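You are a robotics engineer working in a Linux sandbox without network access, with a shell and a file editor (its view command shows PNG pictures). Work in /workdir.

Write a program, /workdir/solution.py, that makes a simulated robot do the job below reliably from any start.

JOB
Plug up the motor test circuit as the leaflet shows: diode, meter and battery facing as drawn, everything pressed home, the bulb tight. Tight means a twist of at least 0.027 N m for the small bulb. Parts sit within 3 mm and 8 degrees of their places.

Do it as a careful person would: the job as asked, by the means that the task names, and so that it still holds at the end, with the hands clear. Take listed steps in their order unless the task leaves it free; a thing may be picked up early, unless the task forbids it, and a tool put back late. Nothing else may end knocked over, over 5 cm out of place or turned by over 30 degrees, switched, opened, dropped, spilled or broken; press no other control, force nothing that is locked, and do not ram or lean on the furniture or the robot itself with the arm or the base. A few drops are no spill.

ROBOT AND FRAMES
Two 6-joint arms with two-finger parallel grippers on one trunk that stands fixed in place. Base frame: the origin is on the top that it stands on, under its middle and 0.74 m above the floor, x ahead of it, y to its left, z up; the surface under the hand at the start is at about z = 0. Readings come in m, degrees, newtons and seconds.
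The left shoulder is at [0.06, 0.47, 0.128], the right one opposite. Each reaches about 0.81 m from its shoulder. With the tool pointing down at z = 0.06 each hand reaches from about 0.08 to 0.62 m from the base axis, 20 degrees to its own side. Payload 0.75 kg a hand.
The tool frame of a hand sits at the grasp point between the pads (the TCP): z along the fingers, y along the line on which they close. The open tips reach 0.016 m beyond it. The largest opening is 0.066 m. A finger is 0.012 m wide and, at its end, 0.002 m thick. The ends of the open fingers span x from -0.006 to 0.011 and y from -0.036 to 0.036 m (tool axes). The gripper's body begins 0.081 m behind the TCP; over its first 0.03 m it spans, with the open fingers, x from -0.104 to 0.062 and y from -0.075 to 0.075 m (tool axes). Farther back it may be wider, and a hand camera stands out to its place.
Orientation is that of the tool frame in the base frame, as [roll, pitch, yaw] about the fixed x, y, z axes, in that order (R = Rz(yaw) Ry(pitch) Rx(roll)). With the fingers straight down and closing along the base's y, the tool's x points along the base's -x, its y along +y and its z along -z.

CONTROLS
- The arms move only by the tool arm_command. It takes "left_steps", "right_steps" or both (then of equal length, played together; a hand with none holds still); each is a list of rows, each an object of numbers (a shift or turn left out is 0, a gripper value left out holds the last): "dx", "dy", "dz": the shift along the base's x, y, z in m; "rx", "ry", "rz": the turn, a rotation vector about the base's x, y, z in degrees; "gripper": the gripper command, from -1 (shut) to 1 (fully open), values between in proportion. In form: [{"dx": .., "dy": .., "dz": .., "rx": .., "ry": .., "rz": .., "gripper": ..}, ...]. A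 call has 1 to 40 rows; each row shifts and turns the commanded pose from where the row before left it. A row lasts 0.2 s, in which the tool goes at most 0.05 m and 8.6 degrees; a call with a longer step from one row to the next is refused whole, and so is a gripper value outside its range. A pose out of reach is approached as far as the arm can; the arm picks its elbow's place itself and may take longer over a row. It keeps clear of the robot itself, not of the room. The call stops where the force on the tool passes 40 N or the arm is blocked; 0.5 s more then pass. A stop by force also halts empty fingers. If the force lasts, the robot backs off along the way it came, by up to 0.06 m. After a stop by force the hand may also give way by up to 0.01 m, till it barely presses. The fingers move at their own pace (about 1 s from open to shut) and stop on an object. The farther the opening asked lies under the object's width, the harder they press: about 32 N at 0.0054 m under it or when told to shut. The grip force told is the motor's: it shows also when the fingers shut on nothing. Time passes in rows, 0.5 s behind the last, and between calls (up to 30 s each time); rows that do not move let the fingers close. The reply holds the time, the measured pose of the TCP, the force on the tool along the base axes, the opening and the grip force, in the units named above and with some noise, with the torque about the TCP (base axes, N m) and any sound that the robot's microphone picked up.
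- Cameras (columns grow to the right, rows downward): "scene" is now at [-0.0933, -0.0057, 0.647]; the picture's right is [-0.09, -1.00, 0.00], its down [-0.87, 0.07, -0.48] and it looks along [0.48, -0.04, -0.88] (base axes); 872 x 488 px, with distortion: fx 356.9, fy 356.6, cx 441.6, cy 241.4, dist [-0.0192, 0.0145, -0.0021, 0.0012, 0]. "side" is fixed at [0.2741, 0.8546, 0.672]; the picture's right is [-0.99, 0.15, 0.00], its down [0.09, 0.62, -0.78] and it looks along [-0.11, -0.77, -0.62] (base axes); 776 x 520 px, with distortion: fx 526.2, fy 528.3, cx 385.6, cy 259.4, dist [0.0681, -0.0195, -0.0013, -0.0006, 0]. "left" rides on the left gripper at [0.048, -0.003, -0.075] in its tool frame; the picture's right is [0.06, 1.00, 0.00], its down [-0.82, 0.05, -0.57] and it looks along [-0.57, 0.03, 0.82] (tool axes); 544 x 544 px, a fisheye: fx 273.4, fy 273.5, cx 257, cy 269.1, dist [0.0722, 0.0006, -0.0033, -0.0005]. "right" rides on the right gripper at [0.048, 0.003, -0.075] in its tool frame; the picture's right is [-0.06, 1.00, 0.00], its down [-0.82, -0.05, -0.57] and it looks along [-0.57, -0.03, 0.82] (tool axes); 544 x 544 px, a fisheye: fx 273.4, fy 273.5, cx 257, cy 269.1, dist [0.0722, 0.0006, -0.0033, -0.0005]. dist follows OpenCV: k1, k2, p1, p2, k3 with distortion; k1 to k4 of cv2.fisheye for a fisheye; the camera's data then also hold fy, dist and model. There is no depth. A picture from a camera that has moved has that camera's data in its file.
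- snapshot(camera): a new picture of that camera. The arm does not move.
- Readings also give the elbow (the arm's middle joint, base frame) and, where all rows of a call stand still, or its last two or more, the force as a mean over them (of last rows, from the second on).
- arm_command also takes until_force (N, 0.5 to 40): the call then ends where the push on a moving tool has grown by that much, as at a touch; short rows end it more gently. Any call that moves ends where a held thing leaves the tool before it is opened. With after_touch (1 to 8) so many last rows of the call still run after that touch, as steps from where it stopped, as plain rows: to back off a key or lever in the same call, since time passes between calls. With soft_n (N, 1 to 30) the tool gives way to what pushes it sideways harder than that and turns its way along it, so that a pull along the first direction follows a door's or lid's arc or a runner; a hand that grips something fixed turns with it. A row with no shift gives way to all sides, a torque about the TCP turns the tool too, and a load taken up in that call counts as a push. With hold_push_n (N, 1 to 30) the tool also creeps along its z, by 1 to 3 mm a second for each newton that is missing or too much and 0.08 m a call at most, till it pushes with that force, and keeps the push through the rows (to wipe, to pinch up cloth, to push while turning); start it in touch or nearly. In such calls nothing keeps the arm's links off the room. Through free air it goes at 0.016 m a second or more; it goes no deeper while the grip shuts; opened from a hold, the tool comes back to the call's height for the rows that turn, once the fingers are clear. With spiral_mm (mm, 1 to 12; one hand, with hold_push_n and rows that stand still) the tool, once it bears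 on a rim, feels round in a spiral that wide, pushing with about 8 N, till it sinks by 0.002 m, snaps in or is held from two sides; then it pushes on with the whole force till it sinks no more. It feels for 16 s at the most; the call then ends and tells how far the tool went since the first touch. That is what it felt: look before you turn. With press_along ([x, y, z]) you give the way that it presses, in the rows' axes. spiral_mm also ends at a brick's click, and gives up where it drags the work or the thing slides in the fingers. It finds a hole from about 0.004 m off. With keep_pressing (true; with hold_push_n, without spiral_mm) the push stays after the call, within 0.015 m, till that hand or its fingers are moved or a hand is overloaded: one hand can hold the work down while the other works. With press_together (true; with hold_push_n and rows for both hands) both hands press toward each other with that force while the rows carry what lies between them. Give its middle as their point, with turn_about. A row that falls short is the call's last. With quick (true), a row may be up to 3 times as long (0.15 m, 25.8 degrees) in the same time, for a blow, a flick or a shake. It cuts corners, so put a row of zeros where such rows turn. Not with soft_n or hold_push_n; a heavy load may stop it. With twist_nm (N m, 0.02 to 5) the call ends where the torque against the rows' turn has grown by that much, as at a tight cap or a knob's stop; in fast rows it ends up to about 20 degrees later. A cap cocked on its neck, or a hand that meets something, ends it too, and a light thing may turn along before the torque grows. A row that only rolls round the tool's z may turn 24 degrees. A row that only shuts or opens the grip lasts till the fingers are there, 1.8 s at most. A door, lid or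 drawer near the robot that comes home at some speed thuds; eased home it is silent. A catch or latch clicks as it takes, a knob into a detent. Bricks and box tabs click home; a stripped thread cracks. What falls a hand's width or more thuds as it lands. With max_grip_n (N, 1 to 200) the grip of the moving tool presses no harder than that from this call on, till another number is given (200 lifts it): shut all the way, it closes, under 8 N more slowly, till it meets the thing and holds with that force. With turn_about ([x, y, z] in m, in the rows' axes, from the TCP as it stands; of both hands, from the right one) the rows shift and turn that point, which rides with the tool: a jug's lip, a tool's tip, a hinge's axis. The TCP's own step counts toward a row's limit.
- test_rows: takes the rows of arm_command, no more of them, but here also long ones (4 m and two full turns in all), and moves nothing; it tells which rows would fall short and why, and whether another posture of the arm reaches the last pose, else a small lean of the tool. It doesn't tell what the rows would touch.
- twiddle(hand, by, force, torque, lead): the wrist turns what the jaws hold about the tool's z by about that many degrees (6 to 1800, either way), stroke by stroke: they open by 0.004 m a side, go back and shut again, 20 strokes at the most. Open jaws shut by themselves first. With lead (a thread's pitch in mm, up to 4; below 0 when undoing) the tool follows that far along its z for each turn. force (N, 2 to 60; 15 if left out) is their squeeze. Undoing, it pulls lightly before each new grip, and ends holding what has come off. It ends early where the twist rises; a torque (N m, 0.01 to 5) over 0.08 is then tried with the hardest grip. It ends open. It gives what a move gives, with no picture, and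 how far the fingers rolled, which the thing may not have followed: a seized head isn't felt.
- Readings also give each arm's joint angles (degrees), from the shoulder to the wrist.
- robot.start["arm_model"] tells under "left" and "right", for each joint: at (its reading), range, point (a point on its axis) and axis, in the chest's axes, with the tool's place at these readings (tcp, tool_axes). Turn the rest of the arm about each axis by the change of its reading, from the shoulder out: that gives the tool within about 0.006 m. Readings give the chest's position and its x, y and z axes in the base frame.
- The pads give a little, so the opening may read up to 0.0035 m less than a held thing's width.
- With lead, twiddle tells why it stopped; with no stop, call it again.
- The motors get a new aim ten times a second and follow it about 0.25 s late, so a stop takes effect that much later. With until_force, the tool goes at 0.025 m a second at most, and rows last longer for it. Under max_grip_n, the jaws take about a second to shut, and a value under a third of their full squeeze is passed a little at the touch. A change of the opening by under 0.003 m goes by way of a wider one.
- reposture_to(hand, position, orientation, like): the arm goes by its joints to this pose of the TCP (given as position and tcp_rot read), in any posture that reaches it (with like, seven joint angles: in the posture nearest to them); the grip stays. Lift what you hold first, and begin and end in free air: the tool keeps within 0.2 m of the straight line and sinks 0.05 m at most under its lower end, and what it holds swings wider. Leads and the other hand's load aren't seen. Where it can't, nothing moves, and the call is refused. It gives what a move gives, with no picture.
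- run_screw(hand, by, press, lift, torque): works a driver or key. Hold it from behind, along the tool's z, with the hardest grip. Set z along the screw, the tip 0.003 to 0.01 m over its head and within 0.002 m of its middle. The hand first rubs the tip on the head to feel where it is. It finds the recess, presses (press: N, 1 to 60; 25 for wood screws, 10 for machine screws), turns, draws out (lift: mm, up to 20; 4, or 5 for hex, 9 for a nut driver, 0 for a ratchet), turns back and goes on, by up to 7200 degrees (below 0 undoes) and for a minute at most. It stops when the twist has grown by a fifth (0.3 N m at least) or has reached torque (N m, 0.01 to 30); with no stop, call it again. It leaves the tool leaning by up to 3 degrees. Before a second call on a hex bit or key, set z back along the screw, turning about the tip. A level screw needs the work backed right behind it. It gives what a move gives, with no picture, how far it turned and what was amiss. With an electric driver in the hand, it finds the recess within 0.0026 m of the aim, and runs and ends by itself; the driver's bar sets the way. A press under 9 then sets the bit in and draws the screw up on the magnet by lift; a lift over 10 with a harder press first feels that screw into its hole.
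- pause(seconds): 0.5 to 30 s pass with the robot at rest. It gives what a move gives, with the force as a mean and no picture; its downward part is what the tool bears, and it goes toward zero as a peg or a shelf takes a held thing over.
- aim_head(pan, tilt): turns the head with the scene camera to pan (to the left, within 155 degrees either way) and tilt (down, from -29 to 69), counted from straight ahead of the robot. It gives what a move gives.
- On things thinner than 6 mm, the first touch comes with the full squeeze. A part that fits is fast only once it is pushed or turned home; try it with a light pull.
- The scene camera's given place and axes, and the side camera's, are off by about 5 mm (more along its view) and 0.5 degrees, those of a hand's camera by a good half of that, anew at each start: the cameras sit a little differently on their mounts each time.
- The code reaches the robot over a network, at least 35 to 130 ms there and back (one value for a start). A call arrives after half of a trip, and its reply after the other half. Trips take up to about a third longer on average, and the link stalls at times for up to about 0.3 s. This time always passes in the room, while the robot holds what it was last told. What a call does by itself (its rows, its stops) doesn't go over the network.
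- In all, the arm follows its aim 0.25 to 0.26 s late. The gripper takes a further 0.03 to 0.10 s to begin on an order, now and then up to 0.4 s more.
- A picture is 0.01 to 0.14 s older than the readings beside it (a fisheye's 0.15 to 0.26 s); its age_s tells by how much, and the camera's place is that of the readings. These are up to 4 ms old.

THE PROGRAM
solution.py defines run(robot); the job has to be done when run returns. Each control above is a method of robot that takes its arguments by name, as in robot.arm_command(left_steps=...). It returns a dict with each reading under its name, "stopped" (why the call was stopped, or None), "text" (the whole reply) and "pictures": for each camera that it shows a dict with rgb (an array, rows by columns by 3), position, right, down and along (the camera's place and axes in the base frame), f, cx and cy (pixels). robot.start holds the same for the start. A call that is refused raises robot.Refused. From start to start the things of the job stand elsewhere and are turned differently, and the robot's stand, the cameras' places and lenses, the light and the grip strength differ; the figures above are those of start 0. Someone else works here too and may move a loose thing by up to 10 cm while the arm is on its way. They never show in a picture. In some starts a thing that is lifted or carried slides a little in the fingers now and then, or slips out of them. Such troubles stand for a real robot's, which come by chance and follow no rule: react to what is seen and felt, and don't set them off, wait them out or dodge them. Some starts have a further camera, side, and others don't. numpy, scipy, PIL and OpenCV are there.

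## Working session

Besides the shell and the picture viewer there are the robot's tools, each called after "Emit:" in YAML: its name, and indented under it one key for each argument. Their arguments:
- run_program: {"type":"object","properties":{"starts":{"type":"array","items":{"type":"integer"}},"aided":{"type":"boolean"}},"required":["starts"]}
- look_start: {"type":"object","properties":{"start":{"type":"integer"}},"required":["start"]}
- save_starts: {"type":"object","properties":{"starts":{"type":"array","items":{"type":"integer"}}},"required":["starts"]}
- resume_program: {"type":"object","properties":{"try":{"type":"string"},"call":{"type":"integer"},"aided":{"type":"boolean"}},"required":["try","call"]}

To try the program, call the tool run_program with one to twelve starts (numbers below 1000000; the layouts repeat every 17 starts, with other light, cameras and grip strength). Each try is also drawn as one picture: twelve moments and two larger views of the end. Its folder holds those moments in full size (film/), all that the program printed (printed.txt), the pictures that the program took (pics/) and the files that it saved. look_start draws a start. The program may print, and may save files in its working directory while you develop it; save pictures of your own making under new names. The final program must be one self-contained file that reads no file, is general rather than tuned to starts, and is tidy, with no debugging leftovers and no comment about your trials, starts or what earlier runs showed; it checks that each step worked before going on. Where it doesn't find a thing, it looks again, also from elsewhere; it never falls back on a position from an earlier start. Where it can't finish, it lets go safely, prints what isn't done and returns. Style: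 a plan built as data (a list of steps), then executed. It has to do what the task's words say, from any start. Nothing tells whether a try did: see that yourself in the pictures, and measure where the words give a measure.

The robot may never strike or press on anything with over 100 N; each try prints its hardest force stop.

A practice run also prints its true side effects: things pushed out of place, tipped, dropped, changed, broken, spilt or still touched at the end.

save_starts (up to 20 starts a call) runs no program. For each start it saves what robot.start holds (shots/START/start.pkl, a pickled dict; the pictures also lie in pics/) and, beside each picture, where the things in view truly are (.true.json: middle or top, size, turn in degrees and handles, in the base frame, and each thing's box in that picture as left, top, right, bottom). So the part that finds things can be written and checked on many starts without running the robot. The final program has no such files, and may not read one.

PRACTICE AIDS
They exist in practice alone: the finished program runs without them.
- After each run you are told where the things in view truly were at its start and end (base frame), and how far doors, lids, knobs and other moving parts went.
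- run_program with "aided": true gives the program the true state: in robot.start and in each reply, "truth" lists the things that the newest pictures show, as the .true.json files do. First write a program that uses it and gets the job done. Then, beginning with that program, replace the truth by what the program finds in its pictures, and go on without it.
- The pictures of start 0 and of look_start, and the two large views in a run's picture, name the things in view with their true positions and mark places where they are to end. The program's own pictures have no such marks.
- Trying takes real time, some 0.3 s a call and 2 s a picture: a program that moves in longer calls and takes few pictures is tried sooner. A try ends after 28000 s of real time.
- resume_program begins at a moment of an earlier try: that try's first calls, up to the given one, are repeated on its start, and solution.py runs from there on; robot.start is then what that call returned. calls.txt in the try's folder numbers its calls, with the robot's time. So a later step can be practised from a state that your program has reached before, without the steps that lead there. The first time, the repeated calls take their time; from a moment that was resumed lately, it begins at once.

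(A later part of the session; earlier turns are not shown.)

```bash
cd /workdir/dev && cat src/80_job.py src/90_plan.py
```

```text
# ---------------------------------------------------------------- handling

HALF_TURN = about(Z, np.pi)


def differ(a, b, most_shift, most_turn):
    return distance(a, b) > most_shift or angle(a, b) > most_turn


class Worker:
    """Picks up parts, passes them from hand to hand and sets them in their places."""

    def __init__(self, rig, scout):
        self.rig, self.scout, self.space = rig, scout, scout.space
        self.astray, self.setbacks = None, 0

    @property
    def holder(self):
        return next((arm for arm in self.rig.arms if arm.load), None)

    def carry_out(self, step):
        """Tries a step until it has worked; the planning shies from each pose that it went wrong at."""
        for arm in self.rig.arms:
            arm.mishaps.clear()
        for self.setbacks in range(ATTEMPTS):
            try:
                step.action(self, step)
                return self.press_popped(step)
            except Setback as setback:
                print(f"{step.kind.name}: {setback}")
                arm, tool = self.space.errand
                arm.mishaps.append(tool)
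                self.take_stock()
        raise Setback(f"the {step.kind.name} could not be dealt with")

    def take_stock(self):
        """Notes a part that has slipped out of the fingers."""
        arm = self.holder
        if arm and arm.opening < 0.5 * arm.grasp.width:
            self.astray, arm.load = (arm.load.kind, arm.tool[:3, 3]), None

    @contextmanager
    def reaching(self, arm):
        """Takes the hand back to where it is now if anything goes wrong, with open fingers unless it has a load."""
        tool, opening = arm.tool, arm.opening
        try:
            yield
        except Setback:
            self.take_stock()
            if not arm.load:
                self.rig.spread(arm, max(opening, arm.opening + 6 * MM))
            self.rig.glide(arm, tool)
            raise

    def sight_board(self, arm, slack):
        """A view by this hand, put right by the landmarks in it; and the pose that turns bench poses into the arm's own."""
        view = self.rig.look(arm, slack)
        if view.eye[2] < 0.25:
            view, _, _ = registered(view, (3 * MM, 1.5 * MM), 2 * WOBBLE)
        return view, arm.tool @ arm.eye @ inverse(view.camera)

    # ------------------------------------------------------------ taking

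    def fetch(self, step, ends):
        """Picks up a part for the step; gives the rest of its route."""
        near = step.seats[0, :3, 3]
        if self.astray:
            (kind, near), self.astray = self.astray, None
            self.scout.find(kind, len(self.space.lying(kind)) + 1, near)
        self.scout.find(step.kind, 1, None)
        parts = sorted(self.space.lying(step.kind), key=lambda part: np.linalg.norm(part.core - near))
        if not parts:
            raise Setback("it is not to be found")
        for part in parts:
            _, route = cheapest_route(part.kind, self.rig.arms, self.starts(part), ends, self.space.skyline())
            if route and (route[0].cost < 4 or self.setbacks % 3 != 1):
                self.pick(part, route[0])
                return route[1:]
        self.make_room(parts[0])
        raise Setback("there was no good way to its place from where it lay")

    def starts(self, part):
        return bench_holds(self.rig.arms, grasps_of(part.kind), [part.place], self.space.obstacles([part]))

    def make_room(self, wanted):
        """Carries the part to an easier spot or draws it out of its corner; if that is no use, moves a neighbour."""
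        neighbours = [part for part in self.space.loose if np.linalg.norm(part.core - wanted.core) < 0.07]
        neighbours.sort(key=lambda part: np.linalg.norm(part.core - wanted.core))
        touches = bench_holds(self.rig.arms, touches_of(wanted), [wanted.place], self.space.obstacles([wanted]))
        for part in neighbours[:1] if touches and self.setbacks < 3 else neighbours:
            starts = self.starts(part)
            if starts and starts[0].cost < 4:
                self.pick(part, starts[0])
                self.measure_load(starts[0].arm, self.rig.look(starts[0].arm, 0.15 * MM))
                return self.lay_down(starts[0].arm, part.place @ inverse(starts[0].arm.load.place))
        self.space.loose.remove(wanted)
        self.astray = wanted.kind, wanted.core
        if touches:
            self.draw_out(wanted, touches[0].arm, touches[0].tool)

    def draw_out(self, part, arm, tool):
        """Slides a part toward free room with the fingertips resting on it."""
        move = self.space.way_out(arm, part, tool)
        self.space.travel(arm, shift(45 * MM * Z) @ tool)
        self.rig.spread(arm, 0)
        with self.reaching(arm):
            self.rig.approach(arm, shift(5 * MM * Z) @ tool, -Z, within=2 * MM)
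            self.rig.wipe(arm, move)
        self.astray = part.kind, part.core + move
        self.rig.glide(arm, shift(55 * MM * Z) @ arm.tool)

    def pick(self, part, hold):
        arm, rig = hold.arm, self.rig
        self.space.travel(arm, hold.tool @ shift(-45 * MM * Z))
        rig.spread(arm, hold.opening)
        self.space.loose.remove(part)
        self.astray = part.kind, part.core
        view = rig.look(arm, 0.2 * MM)
        view.blockers.append(self.space.obstacles().beside(part.core))
        firm = firmness(np.eye(4), (3, 3, 0.7), (1, 1, 3))
        fit = refit(part.kind, [view], part.place, firm)
        if not believable(fit, -70) or differ(fit.place, part.place, 4 * MM, 8 * DEG):
            self.scout.duds.append(part.core)
            raise Setback("it is not where it was")
        for earlier in part.views:
            earlier.slack = 1.2 * MM
        part.place = hold.place = refit(part.kind, [*part.views, view], part.place, firm).place
        with self.reaching(arm):
            rig.approach(arm, hold.tool, hold.tool[:3, 2])
            self.shut_on(arm, hold.grasp, part)
        self.astray = None
        rig.glide(arm, shift(45 * MM * Z) @ arm.tool, 10 * MM)

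    def shut_on(self, arm, grasp, part):
        """Shuts the fingers on a part whose pose is known, and takes it as the load if it is between them."""
        self.rig.shut(arm, part.kind.squeeze)
        if not grasp.width - part.kind.give < arm.opening < grasp.width + 2.5 * MM:
            raise Setback("the fingers missed it")
        place = inverse(arm.tool) @ part.place
        across = place[:3, :3] @ grasp.tool[:3, 1]
        contact = apply(place, grasp.contact)
        place = shift(contact * [1, 0, 1]) @ pose(turn(np.cross(across, Y))) @ shift(-contact) @ place
        arm.load = Part(part.kind, place, sureness=part.sureness, anchor=place)
        arm.grasp = replace(grasp, width=arm.opening + MM)

    def measure_load(self, arm, view):
        """Measures how the part lies in the hand and which way it faces; tells whether it is made out there."""
        load, tool = arm.load, view.camera @ inverse(arm.eye)
        firm = firmness(tool, (1.5, 1, 1.5), (1.5, 0.7, 1.5))
        fit = refit(load.kind, [view], tool @ load.anchor, firm)
        slid = search_slid(load.kind, view, tool, tool @ load.anchor)
        if slid.merit > fit.merit + 65:
            fit, load.anchor = slid, inverse(tool) @ slid.place
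        if load.kind.symmetry == 1:
            other = refit(load.kind, [view], fit.place @ HALF_TURN, firm)
            load.sureness += fit.score - other.score
            if load.sureness < 0:
                fit, load.anchor, load.sureness = other, inverse(tool) @ other.place, -load.sureness
        made_out = believable(fit, -45) and abs(arm.opening - arm.grasp.width) < 4.5 * MM
        if made_out:
            load.place = inverse(tool) @ fit.place
        return made_out

    def lay_down(self, arm, attitude=DOWN):
        """Lays what the hand holds on a free spot, with the tool leaning as in the given pose."""
        self.take_stock()
        if arm.load:
            tool, floor = self.space.free_spot(arm, attitude)
            self.space.travel(arm, tool)
            drop = apply(arm.tool @ arm.load.place, arm.load.kind.body.corners)[:, 2].min() - floor
            self.rig.glide(arm, shift((12 * MM - min(drop, 80 * MM)) * Z) @ arm.tool)
            self.rig.bear_down(arm, 2)
            self.astray = arm.load.kind, arm.tool[:3, 3]
            self.let_go(arm, arm.opening + 12 * MM)

    def let_go(self, arm, opening, back=55 * MM):
        arm.load = None
        self.rig.spread(arm, opening)
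        self.rig.glide(arm, arm.tool @ shift(-back * Z))

    # ------------------------------------------------------------ carrying

    def set_in(self, step):
        """Sees to it that a part sits in the step's place and, if it is one that snaps in, that it is home."""
        if self.holder and self.setbacks % 4 == 0:
            self.lay_down(self.holder)
        if not self.seated_for(step):
            self.bring(step)
        if step.kind in SHOULDERS and not self.seated_for(step).home:
            self.press_home(step)

    def bring(self, step):
        """Fetches a part, takes it along its route and sets it in place; plans anew whenever it has slid."""
        ends = step.holds(self.rig.arms, grasps_of(step.kind), self.space)
        route = None if self.holder else self.fetch(step, ends)
        for _ in range(12):
            arm = self.holder
            view, bias = self.sight_board(arm, 0.15 * MM)
            if not self.measure_load(arm, view):
                self.lay_down(arm)
                raise Setback("it is not in the hand as it was")
            if not route or differ(inverse(arm.load.place), arm.grasp.tool, 3 * MM, 6 * DEG):
                route = self.route_onward(arm, step, ends)
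            lift = step.stroke + 22 * MM if len(route) == 1 else 0
            tool = shift(lift * Z) @ route[0].place @ inverse(arm.load.place)
            if differ(arm.tool, tool, 20 * MM, 8 * DEG):
                self.space.travel(arm, tool)
            elif len(route) > 1:
                self.pass_over(arm, route.pop(0), view)
            else:
                return self.insert(step, route[0], bias)
        raise Setback("it does not stay put in the fingers")

    def route_onward(self, arm, step, ends):
        """The cheapest route for the part as it now lies in the hand; lays it down if there is none."""
        tool = inverse(arm.load.place)
        arm.grasp = Grasp(tool, arm.grasp.width, apply(tool @ inverse(arm.grasp.tool), arm.grasp.contact))
        start = Hold(arm, arm.grasp, arm.tool @ arm.load.place)
        direct = step.holds([arm], [arm.grasp], self.space) if arm.load.kind is step.kind else []
        for hold in direct:
            hold.cost += 0.1 * np.abs(arm.joints_for(hold.tool) - arm.q).max()
        route = arm.load.kind is step.kind and cheapest_route(step.kind, self.rig.arms, [start], direct + ends, self.space.skyline())[1]
        if not route:
            self.lay_down(arm)
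            raise Setback("no way to its place from this grasp")
        return route[1:]

    def pass_over(self, giver, hold, own):
        """Hands the part over, with the view of it that the giver has just taken."""
        taker, rig, load = hold.arm, self.rig, giver.load
        self.space.travel(taker, giver.tool @ load.place @ hold.grasp.tool @ shift(-55 * MM * Z))
        rig.spread(taker, hold.opening)
        own.slack = 2 * MM
        tool, core = own.camera @ inverse(giver.eye), shift(load.kind.core)
        with self.reaching(taker):
            for stages, within in (((25 * MM,), 4 * MM), ((10 * MM, 3 * MM, 0), 1.1 * MM)):
                fit = search_offered(load.kind, own, rig.look(taker, 0.2 * MM), tool, tool @ load.place)
                if not believable(fit, -25):
                    raise Setback(f"the {taker.hand} camera does not see it")
                if angle(fit.place, tool @ load.place) > 8 * DEG:
                    load.anchor = pose(tool[:3, :3].T @ fit.place[:3, :3], load.core) @ inverse(core)
                    raise Setback("it has turned in the fingers")
                goal = fit.place @ hold.grasp.tool
                rig.approach(taker, goal, goal[:3, 2], stages, within)
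            self.shut_on(taker, hold.grasp, Part(load.kind, fit.place, sureness=load.sureness))
        self.let_go(giver, giver.grasp.width + 2 * PASS_GAPE, 70 * MM)

    # ------------------------------------------------------------ setting in place

    def insert(self, step, hold, bias):
        """Feels the held part into its place, lets it go and checks it."""
        arm, rig, snaps = hold.arm, self.rig, self.rig.snaps
        load, seat = arm.load, bias @ hold.place
        with self.reaching(arm):
            rig.approach(arm, shift((step.stroke + 2 * MM) * Z) @ seat @ inverse(load.place), -Z)
            rig.feel_in(arm, step.push, min(3 + self.setbacks, 5))
            if rig.snaps <= snaps:
                self.measure_load(arm, rig.look(arm, 0.15 * MM))
                off = inverse(seat) @ arm.tool @ load.place
                if off[2, 3] > step.stroke - 3.5 * MM or np.hypot(*off[:2, 3]) > 12 * MM or off[2, 2] < np.cos(18 * DEG):
                    raise Setback("it did not go in")
        part = Part(step.kind, hold.place, sureness=load.sureness)
        self.astray = part.kind, part.core
        self.let_go(arm, hold.opening)
        part.home = rig.snaps > snaps
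        self.check_seat(part, self.sight_board(arm, 0.3 * MM)[0])

    def check_seat(self, part, view):
        """Notes the part as seated if this view, or else two more, show it in its place and facing the right way."""
        if part in self.space.seated:
            self.space.seated.remove(part)
        self.astray = part.kind, part.core
        kind, firm = part.kind, firmness(part.place, (1, 1, 3), (3, 3, 3))
        starts = part.place @ about(Z, np.arange(0, 120, 15 if kind is PROPELLER else 120) * DEG)
        for views in (lambda: [view], lambda: self.scout.close_views(part.core)):
            views = views()
            fit = max((refit(kind, views, start, firm) for start in starts), key=lambda fit: fit.merit)
            lead = fit.score - refit(kind, views, fit.place @ HALF_TURN, firm).score if kind.symmetry == 1 else 0
            in_place = believable(fit, -60) and distance(fit.place, part.place) < 7 * MM and fit.place[2, 2] > np.cos(14 * DEG)
            if (in_place or part.home) and lead + min(part.sureness, 20) >= 0:
                self.space.seated.append(part)
                self.astray = None
                return
        raise Setback("it does not sit in its place")

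    def seated_for(self, step):
        return next((part for part in self.space.seated
                     if part.kind is step.kind and distance(part.place, step.seats[0]) < 8 * MM), None)

    def press(self, part, push):
        """Presses a seated part down with the fingertips; gives the arm that did it."""
        rig = self.rig
        holds = bench_holds(rig.arms, presses_of(part.kind), [part.place], self.space.obstacles([part]))
        if not holds:
            raise Setback("it cannot be pressed")
        arm, tool, snaps = holds[0].arm, holds[0].tool, rig.snaps
        self.space.travel(arm, shift(45 * MM * Z) @ tool)
        rig.spread(arm, holds[0].grasp.width)
        _, bias = self.sight_board(arm, 0.3 * MM)
        with self.reaching(arm):
            rig.approach(arm, shift(7 * MM * Z) @ bias @ tool, -Z, within=2 * MM)
            rig.bear_down(arm, push)
        part.home |= rig.snaps > snaps
        rig.glide(arm, shift(55 * MM * Z) @ arm.tool)
        return arm

    def press_home(self, step):
        """Presses the step's part; harder and harder while it has not snapped home."""
        part = self.seated_for(step)
        if not part:
            raise Setback("it is not in its place")
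        for push in (22, 27, 30):
            arm = self.press(part, push)
            if part.home:
                return
        self.check_seat(part, self.sight_board(arm, 0.3 * MM)[0])
        print(f"{part.kind.name}: it sits in its place, but was not heard to snap home")

    def press_popped(self, step):
        """Presses the parts that were home, the nearest first, for as long as one of them has popped out."""
        home = sorted((part for part in self.space.seated if part.home), key=lambda part: distance(part.place, step.seats[0]))
        for part in home:
            if self.rig.snaps < len(home):
                with suppress(Setback):
                    self.press(part, 22)
        self.rig.snaps = len(home)

    # ------------------------------------------------------------ screwing

    def stroke(self, step, part, sense):
        """Grips a seated bulb from above and turns it as far as the wrist goes; tells how far, and if it held out."""
        rig, width = self.rig, np.ptp(part.kind.body.corners[:, 0])
        tool = shift(step.seats[0, :3, 3] + (TIP[2] + 2 * MM) * Z) @ DOWN
        arm = min(rig.arms, key=lambda arm: arm.strain(tool))
        tool = arm.tool_at(np.r_[arm.joints_for(tool)[:5], -sense * arm.side * FULL_ROLL])
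        self.space.travel(arm, shift(40 * MM * Z) @ tool)
        rig.spread(arm, width + 13 * MM)
        view, bias = self.sight_board(arm, 0.3 * MM)
        self.check_seat(part, view)
        with self.reaching(arm):
            rig.approach(arm, bias @ tool, -Z, (22 * MM, 10 * MM, 3 * MM, 0), 3.5 * MM)
            rig.shut(arm, part.kind.squeeze)
            turned, stopped = rig.wind(arm, sense, step.twist if sense > 0 else 3 * step.twist)
        held = abs(arm.opening - width) < 3.5 * MM
        self.let_go(arm, width + 13 * MM, 40 * MM)
        return turned, stopped and held

    def screw_tight(self, step):
        """Turns the bulb until the twist has stopped one stroke, and at once the next; undoes an early jam."""
        if not self.seated_for(step):
            self.set_in(next(earlier for earlier in PLAN if earlier.kind is step.kind))
        part, total, stopped_before = self.seated_for(step), 0, False
        for _ in range(8):
            turned, stopped = self.stroke(step, part, 1)
            total += turned
            if stopped and stopped_before and turned < 60 * DEG:
                if total < 400 * DEG and not self.setbacks:
                    self.stroke(step, part, -1)
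                    raise Setback("it jammed before it was in")
                return
            stopped_before = stopped
        raise Setback("it does not get tight")


# ---------------------------------------------------------------- the plan

ATTEMPTS = 9


@dataclass(eq=False)
class Step:
    """An action on a part over a socket; rows run from far to near and columns from left to right.

    The part ends at the level above the board, facing as given, a stroke below its first touch.
    The push is in newtons and the twist in newton metres.
    """
    action: object
    kind: Kind
    row: int
    column: int
    facing: float = -90 * DEG
    level: float = 0.0
    stroke: float = 13.8 * MM
    push: float = 22
    twist: float = 0.0

    @property
    def seats(self):
        """All the poses in which the part is in its place."""
        count = 12 if self.level else self.kind.symmetry
        return shift(SOCKETS[self.row, self.column] + self.level * Z) @ about(Z, self.facing + np.arange(count) * 2 * np.pi / count)

    def holds(self, arms, grasps, space):
        return bench_holds(arms, grasps, self.seats, space.obstacles())


SET_IN, SCREW_TIGHT, PRESS_HOME = Worker.set_in, Worker.screw_tight, Worker.press_home
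PLAN = [
    Step(SET_IN, LINK, 0, 3),
    Step(SET_IN, LINK, 1, 0),
    Step(SET_IN, LINK, 1, 3),
    Step(SET_IN, LINK, 2, 2),
    Step(SET_IN, DIODE, 0, 2, facing=90 * DEG),
    Step(SET_IN, RESISTOR, 1, 2),
    Step(SET_IN, METER, 0, 0),
    Step(SET_IN, HOLDER, 1, 1),
    Step(SET_IN, BULB, 1, 1, level=30 * MM, stroke=5.5 * MM, push=5),
    Step(SCREW_TIGHT, BULB, 1, 1, level=26 * MM, twist=0.06),
    Step(PRESS_HOME, HOLDER, 1, 1),
    Step(SET_IN, CONTROL, 2, 3),
    Step(SET_IN, FUSE, 2, 1),
    Step(SET_IN, KNOB, 2, 3, level=21 * MM, stroke=11 * MM),
    Step(SET_IN, MOTOR, 0, 1),
    Step(SET_IN, PROPELLER, 0, 1, level=58 * MM, stroke=8 * MM, push=15),
    Step(SET_IN, BATTERY, 2, 0),
]


def run(robot):
    rig, worker, to_do = Rig(robot), None, list(PLAN)
    try:
        scout = Scout(rig)
        worker = Worker(rig, scout)
        for kind in KINDS:
            scout.follow_leads(kind, sum(step.kind is kind and step.action is SET_IN for step in PLAN), scout.survey, 2)
        while to_do:
            worker.carry_out(to_do[0])
            to_do.pop(0)
    except Setback as setback:
        print(f"Giving up: {setback}. Not done: {', '.join(step.kind.name for step in to_do)}.")
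    try:
        for arm in rig.arms if worker else ():
            worker.lay_down(arm)
            worker.space.park(arm)
    except Setback as setback:
        print(f"The hands could not be taken clear: {setback}.")
```

```bash
cd /workdir && for d in runs/023_start*; do echo "== $d: $(grep -c 'heard: snap' $d/trace.txt) snaps"; grep "heard" $d/trace.txt | cut -c1-150; done; tail -40 runs/023_start27/trace.txt | cut -c1-200
```

```text
== runs/023_start19: 3 snaps
230 406.1    ! arm_command ['the right went: [-0.0001, 0.0007, -0.0043]', 'heard: snap', 'stopped in row 1 (right hand): sank; the commanded pose is n
349 650.2    ! arm_command ['the left went: [0.0002, 0.0, -0.0053]', 'heard: snap', 'stopped in row 1 (left hand): sank; the commanded pose is now the
370 693.8    ! arm_command ['the right went: [-0.0019, -0.0039, -0.0082]', 'heard: snap', 'stopped in row 1 (right hand): sank; the commanded pose is 
== runs/023_start20: 3 snaps
196 366.4    ! arm_command ['the right went: [-0.0009, -0.0036, -0.015]', 'heard: snap', 'stopped in row 1 (right hand): sank; the commanded pose is n
308 607.0    ! arm_command ['the left went: [-0.0003, -0.0003, -0.0126]', 'heard: snap', 'stopped in row 1 (left hand): sank; the commanded pose is no
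328 653.2    ! arm_command ['the right went: [0.0002, -0.0055, -0.0079]', 'heard: snap', 'stopped in row 1 (right hand): sank; the commanded pose is n
== runs/023_start22: 3 snaps
196 355.2    ! arm_command ['the right went: [-0.0028, -0.0033, -0.0147]', 'heard: snap', 'stopped in row 1 (right hand): sank; the commanded pose is 
309 575.7    ! arm_command ['the left went: [-0.0001, 0.0001, -0.006]', 'heard: snap', 'stopped in row 1 (left hand): sank; the commanded pose is now 
329 613.9    ! arm_command ['the right went: [0.0001, -0.0001, -0.0063]', 'heard: snap', 'stopped in row 1 (right hand): sank; the commanded pose is n
== runs/023_start23: 3 snaps
200 409.3    ! arm_command ['heard: snap']
321 663.2    ! arm_command ['the left went: [-0.0002, 0.0001, -0.0053]', 'heard: snap', 'stopped in row 1 (left hand): sank; the commanded pose is now
341 702.1    ! arm_command ['the right went: [0.0, -0.001, -0.0066]', 'heard: snap', 'stopped in row 1 (right hand): sank; the commanded pose is now t
== runs/023_start24: 3 snaps
200 355.6    ! arm_command ['the right went: [0.0001, 0.0011, -0.0064]', 'heard: snap', 'stopped in row 1 (right hand): sank; the commanded pose is no
328 606.4    ! arm_command ['the left went: [-0.0009, 0.0008, -0.0127]', 'heard: snap', 'stopped in row 1 (left hand): sank; the commanded pose is now
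347 646.0    ! arm_command ['the right went: [0.0014, -0.0061, -0.0077]', 'heard: snap', 'stopped in row 1 (right hand): sank; the commanded pose is n
== runs/023_start26: 3 snaps
210 370.7    ! arm_command ['the right went: [0.0, 0.0009, -0.01]', 'heard: snap', 'stopped in row 1 (right hand): sank; the commanded pose is now the
321 589.2    ! arm_command ['the left went: [0.0001, -0.0002, -0.0051]', 'heard: snap', 'stopped in row 1 (left hand): sank; the commanded pose is now
371 678.3    ! arm_command ['heard: thud']
409 751.5    ! arm_command ['the right went: [-0.0022, 0.0001, -0.0015]', 'heard: snap']
== runs/023_start27: 4 snaps
183 344.9    ! arm_command ['the right went: [-0.0003, 0.0001, -0.0064]', 'heard: snap', 'stopped in row 1 (right hand): sank; the commanded pose is n
359 697.8    ! arm_command ['heard: snap']
375 746.4    ! arm_command ['the right went: [-0.0027, 0.0015, -0.0003]', 'heard: snap']
378 752.2    ! arm_command ['heard: pop']
386 770.1    ! arm_command ['heard: snap']
== runs/023_start28: 3 snaps
216 394.4    ! arm_command ['heard: snap']
307 594.4    ! arm_command ['the right went: [0.0, 0.0, -0.0063]', 'heard: snap', 'stopped in row 1 (right hand): sank; the commanded pose is now the 
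326 629.5    ! arm_command ['the right went: [-0.001, -0.0024, -0.0075]', 'heard: snap', 'stopped in row 1 (right hand): sank; the commanded pose is n
== runs/023_start30: 3 snaps
184 334.8    ! arm_command ['the right went: [-0.0021, -0.0046, -0.0145]', 'heard: snap', 'stopped in row 1 (right hand): sank; the commanded pose is 
307 573.4    ! arm_command ['the left went: [-0.0027, 0.0032, -0.0147]', 'heard: snap', 'stopped in row 1 (left hand): sank; the commanded pose is now
327 626.5    ! arm_command ['the right went: [-0.0013, -0.0005, -0.001]', 'heard: snap']
== runs/023_start31: 3 snaps
207 381.3    ! arm_command ['the right went: [-0.0002, 0.001, -0.0063]', 'heard: snap', 'stopped in row 1 (right hand): sank; the commanded pose is no
349 690.3    ! arm_command ['the left went: [0.0003, -0.0004, -0.0049]', 'heard: snap', 'stopped in row 1 (left hand): sank; the commanded pose is now
372 749.5    ! arm_command ['the right went: [0.0004, 0.0007, -0.0005]', 'heard: snap']
== runs/023_start32: 3 snaps
181 356.8    ! arm_command ['the right went: [0.0003, 0.0002, -0.009]', 'heard: snap', 'stopped in row 1 (right hand): sank; the commanded pose is now
293 607.9    ! arm_command ['the left went: [0.0, -0.0004, -0.0058]', 'heard: snap', 'stopped in row 1 (left hand): sank; the commanded pose is now th
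326 669.3    ! arm_command ['heard: snap']
== runs/023_start33: 3 snaps
204 383.4    ! arm_command ['the right went: [0.0, 0.0009, -0.0053]', 'heard: snap', 'stopped in row 1 (right hand): sank; the commanded pose is now t
320 630.0    ! arm_command ['the left went: [0.0007, -0.0004, -0.0047]', 'heard: snap', 'stopped in row 1 (left hand): sank; the commanded pose is now
339 683.0    ! arm_command ['the right went: [-0.001, 0.0008, -0.0004]', 'heard: snap']
363 706.7  refit #65 propeller moved [0.8 0.1 0.1] [ 0.  -0.3 -0.3] score 563 share 0.96
363 706.7  refit #66 propeller moved [0.6 0.1 0.1] [ 0.1 -0.1 -0.1] score 550 share 0.96
364 709.0   glide right 32 err [ 0.6 -0.1  1.7] [-0.   0.1 -0.4] dq [-0.26, -0.16, -0.28, 0.11, 0.5, 0.03]
365 710.2   glide right 10 err [-0.1  0.2 -0.1] [ 0.   0.2 -0.2] dq [-0.1, 0.12, -0.07, 0.19, 0.05, -0.02]
366 711.0   glide right 4 err [-0.7  0.1 -0.4] [ 0.  -0.3  0.3] dq [0.41, -0.16, 0.23, -0.28, -0.27, 0.32]
367 716.8   shut right 200.0 -> 47.9 moved [-0.2 -0.1  0.1] [ 0.2 -0.3 -0.3]
368 718.8   glide right 45 err [ 0.7  0.1 -0.7] [0.3 0.1 0.2] dq [-0.44, 0.03, 0.12, 0.28, -0.36, -0.8]
369 718.8   registered 8 [-1.3  0.5  0.2]
369 718.8  inhand #67 propeller True  moved(tool) [-0.  -0.3 -0.9] [-1.8  1.1  1.4] score 407 share 0.93 alt [ 0.  -0.4 -1. ] [-2.   1.5  1.4] -5 sure 0
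370 724.9   follow right 2 q [ 59.  39.  48.  -0.  93. 148.] err [-0.8  0.9  1. ] [ 0.2  0.2 -0.2]
371 724.9   registered 11 [-0.3 -0.1  0. ]
371 724.9  inhand #68 propeller True  moved(tool) [-0.2 -0.3 -0.7] [-1.2  1.   1.3] score 421 share 0.94 alt [-0.1 -0.4 -0.8] [-1.5  1.4  1.3] -4 sure 0
372 726.6   glide right 9 err [-0.  -0.4  1.5] [ 0.1  0.1 -0. ] dq [-0.06, -0.12, -0.07, 0.11, 0.17, -0.01]
373 727.8   glide right 9 err [ 1.1  0.2 -1.6] [ 0.1 -0.2  0. ] dq [-0.04, 0.03, 0.24, -0.14, -0.45, -0.04]
374 728.6   glide right 3 err [-0.6 -0.5 -0.6] [-0.3  0.1  0.1] dq [0.07, 0.11, -0.07, -0.11, 0.28, -0.03]
375 746.4    ! arm_command ['the right went: [-0.0027, 0.0015, -0.0003]', 'heard: snap']
375 746.4   bear right 15 {'spiral_mm': 3} snap went [-2.1  2.4 -8.3] [ 0.2 -1.3 -0.7] open 47.9 part z 95.3
376 749.4   bear right 1 {} - went [-0.6  0.6  0. ] [-0.4 -0.   0.2] open 47.9 part z 95.3
377 750.4   spread right 62.4 -> 63.3 moved [0. 0. 0.] [-4.6  2.4 -2.8]
378 752.2    ! arm_command ['heard: pop']
378 752.2   glide right 55 err [-9.5  5.7 -3.2] [0.6 0.9 1.1] dq [0.79, -0.1, 0.79, 1.08, -0.75, -0.2]
379 752.2   registered 17 [ 0.6 -0.7 -0.2]
379 752.2  refit #69 propeller moved [-0.3  3.1  4.1] [-3.2 -0.3  5.4] score 434 share 0.92
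379 752.2  refit #70 propeller moved [-0.3  3.1  4.2] [-3.1 -0.9 -9.5] score 446 share 0.92
379 752.2  refit #71 propeller moved [ 0.3 -0.   3.9] [ 0.3 -2.8 -2.4] score -84 share 0.16
379 752.2  refit #72 propeller moved [-0.3  0.4  1.4] [-1.3 -1.7 -0.2] score -197 share 0.12
379 752.2  refit #73 propeller moved [-0.3  0.2  0.1] [-2.  -0.  -1.7] score -258 share 0.10
379 752.2  refit #74 propeller moved [-0.2 -0.2 -0.6] [-0.7  0.4  1.7] score -295 share 0.08
379 752.2  refit #75 propeller moved [ 0.5 -0.2  2.3] [-4.  -1.4  1.6] score -248 share 0.10
379 752.2  refit #76 propeller moved [-0.3 -0.9  3.8] [4.6 5.9 5.7] score 54 share 0.37
380 761.8   follow right 1 q [  59.   39.   43.   -1.   95. -151.] err [-1.6  2.8  4.7] [ 1.  -0.6 -0. ]
381 763.4   spread right 0.0 -> 0.0 moved [-0.   0.   0.1] [0.1 0.1 0.2]
382 763.4   registered 5 [ 0.5 -1.1  0. ]
383 765.3   glide right 31 err [-0.6 -0.  -4.1] [-0.7  0.3  0. ] dq [0.1, 0.65, -0.36, -0.12, 0.47, 0.06]
384 766.2   glide right 4 err [-0.6  0.5  1. ] [-0.2  0.1  0. ] dq [0.07, 0.25, -0.64, 0.03, 0.6, 0.05]
385 767.1   glide right 5 err [ 1.1 -0.8 -1. ] [-0.   0.1 -0.1] dq [-0.17, 0.03, 0.14, 0.08, -0.1, -0.06]
386 770.1    ! arm_command ['heard: snap']
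386 770.1   bear right 22 {} snap went [ 0.1  0.6 -4.9] [ 4.  -2.5  0.1] open 0.0 tool [ 54.1  35.5 121.7]
387 771.9   glide right 55 err [ -0.7  -0.8 -20.8] [-1.2  0.9  0. ] dq [-0.03, 0.69, 2.72, 0.16, -1.89, -0.07]
387 771.9  TRUTH board [0.29, -0.049, 0.024] -90.0 holder(0,35 z22 t0 y90) motor(55,37 z23 t2 y-90) bulb(0,35 z52 t0 y13) propeller(56,34 z95 t2 y117)
```

```bash
cd /workdir/dev && cat trace.py; cat tru.py ins.py pick.py sheet.py
```

```text
"""Dev instrumentation: logs calls and fits of a built solution module."""
import os;os.environ['OPENBLAS_NUM_THREADS']='1'
import time,pickle,functools,traceback,sys
import numpy as np,cv2
cv2.setNumThreads(1)
np.set_printoptions(suppress=True,linewidth=220,precision=1)
S={'t':0,'n':0,'img':0,'robot':None,'truth':{}}
def log(*a):
    with open('trace.txt','a') as f:print('%3d %5.1f'%(S['n'],S['t']),*a,file=f)
def slim(m,v):
    import copy;w=copy.copy(v);w.rgb=cv2.imencode('.png',v.rgb)[1];return w
def draw(m,kind,place,view,n=260):
    c=m.apply(place,kind.body.middle);p=m.Patch(view,c,kind.body.radius-8e-3);im=(255*np.clip(p.light**.4545*.85,0,1)**.75).astype(np.uint8);f=n/im.shape[0];im=cv2.resize(im,(n,n),interpolation=cv2.INTER_CUBIC)
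    o=m.Outline(kind.body,place,p,np.zeros(2),4)
    if len(o.points):
        for (u,v),r in zip((o.start+.5)*f-.5,o.rim):
            if 0<=u<n-1 and 0<=v<n-1:im[int(round(v)),int(round(u))]=(255,0,255) if r else(0,255,255)
    return im
def err(m,a,b,frame=None):
    R=np.eye(3) if frame is None else frame[:3,:3].T
    return '%s %s'%(R@(a-b)[:3,3]*1000,np.degrees(R@m.turn_vector(a@m.inverse(b))))
def show(m,tag,kind,place,views,text=''):
    S['img']+=1;ims=[draw(m,kind,place,v) for v in views];cv2.putText(ims[0],'%d %s %s'%(S['img'],tag,text),(2,12),0,.42,(255,0,0))
    os.makedirs('f',exist_ok=True);cv2.imwrite('f/%03d.jpg'%S['img'],np.hstack(ims)[:,:,::-1]);return S['img']
T0=time.time()
def checkpoint(m,w,step):
    os.makedirs('c',exist_ok=True);K=m.KINDS.index
    d=dict(n=S['n'],step=m.PLAN.index(step),stand=w.scout.stand,arms=[{k:v for k,v in a.__dict__.items() if k not in('load','grasp')} for a in w.rig.arms],
           loose=[(K(p.kind),p.place,[slim(m,v) for v in p.views]) for p in w.space.loose],seated=[(K(p.kind),p.place) for p in w.space.seated])
    pickle.dump(d,open('c/%03d.pkl'%S['n'],'wb'))
def restore(m,robot,path):
    d=pickle.load(open(path,'rb'));rig=object.__new__(m.Rig);rig.robot=robot;rig.snaps=0;rig.arms=[]
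    for a in d['arms']:x=object.__new__(m.Arm);x.__dict__.update(a,load=None,grasp=None,mishaps=[]);rig.arms.append(x)
    sc=object.__new__(m.Scout);sc.rig,sc.stand,sc.duds,sc.survey=rig,d['stand'],[],None;sc.space=m.Space(rig,sc.stand)
    for a in rig.arms:a.read(robot.start)
    for k,p,V in d['loose']:
        for v in V:v.rgb=cv2.imdecode(v.rgb,1)
        sc.space.loose.append(m.Part(m.KINDS[k],p,V))
    sc.space.seated=[m.Part(m.KINDS[k],p,home=True) for k,p in d['seated']];rig.snaps=len(d['seated']);S['n']=d['n'];return m.Worker(rig,sc),d['step']
def spy(robot):
    class R:
        start=robot.start;Refused=robot.Refused
        def __getattr__(s,n):return getattr(robot,n)
        def snapshot(s,**k):
            r=robot.snapshot(**k);S['truth']=r.get('truth') or [];return r
    return R()
def board():
    T=S['truth'];B=[t for t in T if 'board' in t['name']]
    if B:
        c=np.array(B[0]['centre']);log(' TRUTH board',B[0]['centre'],B[0]['yaw'],*['%s(%d,%d z%d t%d y%d)'%(t['name'].replace(' plug','').split()[-1],*np.round((np.array(t['centre'])-c)[:2]*1000),round(t['foot_top_z'][0]*1000),t['tilt'],t['yaw']) for t in T if t is not B[0] and np.all(np.abs(np.array(t['centre'])-c)[:2]<[.09,.15])])
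def install(m):
    def wrap(owner,name):
        def deco(g):
            f=getattr(owner,name);setattr(owner,name,functools.wraps(f)(lambda *a,**k:g(f,*a,**k)))
        return deco
    @wrap(m.Rig,'call')
    def _(f,self,control,**k):
        r=f(self,control,**k);S['t']=r['time'];S['n']+=1;S['reply']=r
        with open('calls.pkl','ab') as g:pickle.dump((control,k,{a:b for a,b in r.items() if a not in('pictures','text','arm_model')}),g)
        extra=[l for l in r['text'].split('\n') if not l.startswith(('left_','right_','time','chest','head','truth')) and 'allow a turn' not in l and 'stops so far' not in l and l.strip()];extra=[e.replace('it sank and bears again, or is held from two sides','sank').replace('tool went since the first touch','went') for e in extra]
        if extra or r['stopped']:log('   !',control,[e[:200] for e in extra])
        return r
    @wrap(m.Rig,'look')
    def _(f,self,arm,*a,**k):
        v=f(self,arm,*a,**k);S['n']+=1;S['view']=v;return v
    @wrap(m.Scout,'head_view')
    def _(f,*a,**k):
        v=f(*a,**k);S['n']+=1;return v
    @wrap(m.Rig,'follow')
    def _(f,self,arm,c):
        f(self,arm,c);log('  follow',arm.hand,len(c),'q',np.degrees(arm.q).round(),'err',err(m,arm.tool,arm.tool_at(c[-1])))
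    @wrap(m.Rig,'glide')
    def _(f,self,arm,g,*a,**k):
        d=m.distance(arm.tool,g);f(self,arm,g,*a,**k);log('  glide',arm.hand,'%.0f'%(d*1000),'err',err(m,arm.tool,g),'dq',np.round(np.degrees(arm.q-arm.joints_for(g)),2).tolist())
    @wrap(m.Rig,'bear_down')
    def _(f,self,arm,push,*a,**k):
        T=arm.tool;n=self.snaps;r=f(self,arm,push,*a,**k);log('  bear',arm.hand,push,k,'snap' if self.snaps>n else '-','went',err(m,arm.tool,T),'open %.1f'%(arm.opening*1000),'part z %.1f'%(1000*(arm.tool@arm.load.place)[2,3]) if arm.load else 'tool %s'%(arm.tool[:3,3]*1000));return r
    @wrap(m.Rig,'wind')
    def _(f,self,arm,*a,**k):
        r=f(self,arm,*a,**k);log('  wind %.0f'%np.degrees(r[0]),r[1],'Tz',S['reply'][arm.hand+'_wrist_torque'][2]);return r
    for nm in('spread','shut'):
        @wrap(m.Rig,nm)
        def _(f,self,arm,o,nm=nm):
            T={x:x.tool for x in self.arms};f(self,arm,o);log('  '+nm,arm.hand,'%.1f -> %.1f'%(o*(1000 if o<1 else 1),arm.opening*1000),'moved',*[(x.tool-T[x])[:3,3]*1000 for x in self.arms])
    def keep(name,o):
        os.makedirs('d',exist_ok=True);pickle.dump(o,open('d/%03d_%s.pkl'%(S['img'],name),'wb'))
    @wrap(m.Search,'best')
    def _(f,self):
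        kind,views,point=self.kind,[p.view for p in self.patches],self.point
        t=time.process_time();b=f(self);i=show(m,'search',kind,b.place,views,'%d %.2f'%(max(b.score,-999),b.share))
        log(' search #%d'%i,kind.name,'at',m.apply(b.place,kind.core)*1000,'tilt %.0f'%np.degrees(np.arccos(np.clip(b.place[2,2],-1,1))),'score %.0f share %.2f'%(b.score,b.share),'cpu %.1f'%(time.process_time()-t))
        keep('search',(kind.name,[slim(m,v) for v in views],point,b.place));return b
    @wrap(m,'refit')
    def _(f,kind,views,place,firm,*a,**k):
        b=f(kind,views,place,firm,*a,**k)
        if S.get('quiet'):return b
        i=show(m,'refit',kind,b.place,views,'%d %.2f'%(max(b.score,-999),b.share))
        log(' refit #%d'%i,kind.name,'moved',err(m,b.place@m.shift(kind.core),place@m.shift(kind.core)),'score %.0f share %.2f'%(b.score,b.share))
        keep('refit',(kind.name,[slim(m,v) for v in views],place,firm,b.place));return b
    @wrap(m,'search_offered')
    def _(f,kind,own,view,tool,place):
        S['quiet']=1;b=f(kind,own,view,tool,place);S['quiet']=0;i=show(m,'offer',kind,b.place,[view],'%d %.2f'%(max(b.score,-999),b.share))
        log(' offered #%d'%i,kind.name,'moved',err(m,b.place@m.shift(kind.core),place@m.shift(kind.core)),'score %.0f share %.2f'%(b.score,b.share))
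        keep('offer',(kind.name,[slim(m,v) for v in(own,view)],place,b.place));return b
    @wrap(m,'search_slid')
    def _(f,kind,view,tool,place):
        b=f(kind,view,tool,place);S['slid']=b;return b
    @wrap(m.Worker,'measure_load')
    def _(f,self,arm,view):
        L=arm.load;kind=L.kind;tool=view.camera@m.inverse(arm.eye);A=tool@L.anchor;old=L.anchor;S['quiet']=1;r=f(self,arm,view);S['quiet']=0;P=tool@L.place;s=S['slid'];C=m.shift(kind.core)
        h=m.fit_edges(kind,[m.Patch(view,m.apply(P,kind.core),kind.reach)],P,m.FINE[1:],(P,m.LOOSE*1e4))
        i=show(m,'grip',kind,P,[view],'%d %.2f'%(max(h.score,-999),h.share))
        log(' inhand #%d'%i,kind.name,r,'SLID' if L.anchor is not old else '','moved(tool)',err(m,P@C,A@C,tool),'score %.0f share %.2f'%(h.score,h.share),'alt',err(m,s.place@C,A@C,tool),'%+.0f'%(s.merit-h.merit),'sure %.0f'%L.sureness)
        keep('grip',(kind.name,[slim(m,view)],tool,A,P));return r
    @wrap(m.Survey,'leads')
    def _(f,self,kind,*a,**k):
        t=time.process_time();r=f(self,kind,*a,**k);log(' leads',kind.name,len(r),*['(%.0f,%.0f):%.0f'%(p[0]*1000,p[1]*1000,s) for p,s in sorted(r,key=lambda x:-x[1])[:6]],'cpu %.1f'%(time.process_time()-t));return r
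    @wrap(m.Worker,'carry_out')
    def _(f,self,step):
        log('=====',step.action.__name__,step.kind.name,step.row,step.column,'cpu %.0f wall %.0f'%(time.process_time(),time.time()-T0));checkpoint(m,self,step);f(self,step);board()
    @wrap(m,'cheapest_route')
    def _(f,kind,arms,a,b,*x,**k):
        c,route=f(kind,arms,a,b,*x,**k)
        log(' route',kind.name,len(a),len(b),'cost %.1f'%c,' '.join('%s/w%d/l%d/c%.1f+%.1f/g%.1f'%(h.arm.hand[0],h.grasp.width*1000+.5,np.degrees(np.arccos(-h.tool[2,2]*.99999)),h.grasp.cost,h.cost,h.gape*1000) for h in route or []));return c,route
    @wrap(m,'registered')
    def _(f,view,*a,**k):
        r=f(view,*a,**k);c=r[1].mean(0) if len(r[1]) else np.zeros(3);log('  registered',len(r[1]),(m.apply(r[0].camera@m.inverse(view.camera),c)-c)*1000);return r
    old=m.Setback.__init__
    def init(self,*a):
        old(self,*a);log('SETBACK',*a);S['setbacks']=S.get('setbacks',0)+1
        if S['setbacks']>S.get('most',12) or S['t']>S.get('until',1900):S['most']=S['until']=1e9;raise RuntimeError('dev abort')
    m.Setback.__init__=init
import sys,pickle,numpy as np
# tru.py RUN name first last : truth of parts near the board per call
np.set_printoptions(suppress=True,linewidth=200,precision=1)
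run,name,a,b=sys.argv[1],sys.argv[2],float(sys.argv[3]),float(sys.argv[4])
C=np.zeros(3);f=open(f'/workdir/runs/{run}/calls.pkl','rb')
while True:
    try:c,k,r=pickle.load(f)
    except EOFError:break
    if a<=r['time']<=b and r.get('truth'):
        T=r['truth'];B=[t for t in T if 'board' in t['name']]
        if B:C=np.array(B[0]['centre'])
        print('%.1f'%r['time'],c,{x:y for x,y in k.items() if 'steps' not in x},*['(%d,%d z%d t%d y%d)'%(*np.round((np.array(t['centre'])-C)[:2]*1000),round(t['foot_top_z'][0]*1000),t['tilt'],t['yaw']) for t in T if name in t['name']])
import sys,pickle,numpy as np,re
# ins.py RUN... : truth of the held part just before and after each spiral
for run in sys.argv[1:]:
    f=open(f'/workdir/runs/{run}/calls.pkl','rb');C=[]
    while True:
        try:C.append(pickle.load(f))
        except EOFError:break
    tr=open(f'/workdir/runs/{run}/trace.txt').read().split('\n');print('---',run)
    steps=[(float(l.split()[1]),l.split()) for l in tr if '=====' in l];B=None
    for i,(c,k,r) in enumerate(C):
        b=[t for t in r.get('truth') or [] if 'board' in t['name']]
        if b:B=np.array(b[0]['centre'])
        if 'spiral_mm' in k:
            w=[s for t,s in steps if t<r['time']-.1][-1];j=w.index('cpu');name=w[j-3];row,col=int(w[j-2]),int(w[j-1])
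            S=B[:2]+np.array([56-56*row,108-72*col])/1000;out=[]
            for rr in(C[i-1][2],r):
                P=[t for t in rr.get('truth') or [] if name in t['name'] and ('holder' in t['name'])==(name=='holder') and ('knob' in t['name'])==(name=='knob')]
                if P:
                    t=min(P,key=lambda t:np.linalg.norm(t['centre'][:2]-S));out.append('(%2d,%2d z%3d t%2d y%3d)'%(*np.round((t['centre'][:2]-S)*1000),round(t['foot_top_z'][0]*1000),t['tilt'],(t['yaw']+180)%180-90))
            L=[l for l in tr if l and abs(float(l.split()[1])-r['time'])<40 and float(l.split()[1])<r['time']]
            reg=[l for l in L if 'registered' in l];ih=[l for l in L if 'inhand' in l]
            print('%4d %-9s'%(r['time'],name),*out,'%4.1fs'%(r['time']-C[i-1][2]['time']),r.get('heard','-'),'reg',reg[-1].split('registered')[1].strip() if reg else '',re.sub(r'\s+',' ',ih[-1].split('moved(tool)')[1].split('len')[0]) if ih else '')
import sys,cv2,numpy as np
# pick.py run:n,n,n run:n ...
fs=[f'/workdir/runs/{a.split(":")[0]}/f/{int(n):03d}.jpg' for a in sys.argv[1:] for n in a.split(':')[1].split(',')]
W=1560;rows=[[]]
for f in fs:
    im=cv2.imread(f)
    if sum(i.shape[1] for i in rows[-1])+im.shape[1]>W:rows.append([])
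    rows[-1].append(im)
cv2.imwrite('/workdir/v/a.png',np.vstack([np.pad(np.hstack(r),((0,0),(0,W-sum(i.shape[1] for i in r)),(0,0))) for r in rows]))
import sys,glob,cv2,numpy as np
# sheet.py RUN first last [width]
fs=[f for f in sorted(glob.glob(f'/workdir/runs/{sys.argv[1]}/f/*.jpg')) if int(sys.argv[2])<=int(f[-7:-4])<=int(sys.argv[3])]
W=1560;rows=[[]]
for f in fs:
    im=cv2.imread(f)
    if sum(i.shape[1] for i in rows[-1])+im.shape[1]>W:rows.append([])
    rows[-1].append(im)
cv2.imwrite('/workdir/v/a.png',np.vstack([np.pad(np.hstack(r),((0,0),(0,W-sum(i.shape[1] for i in r)),(0,0))) for r in rows]))
```

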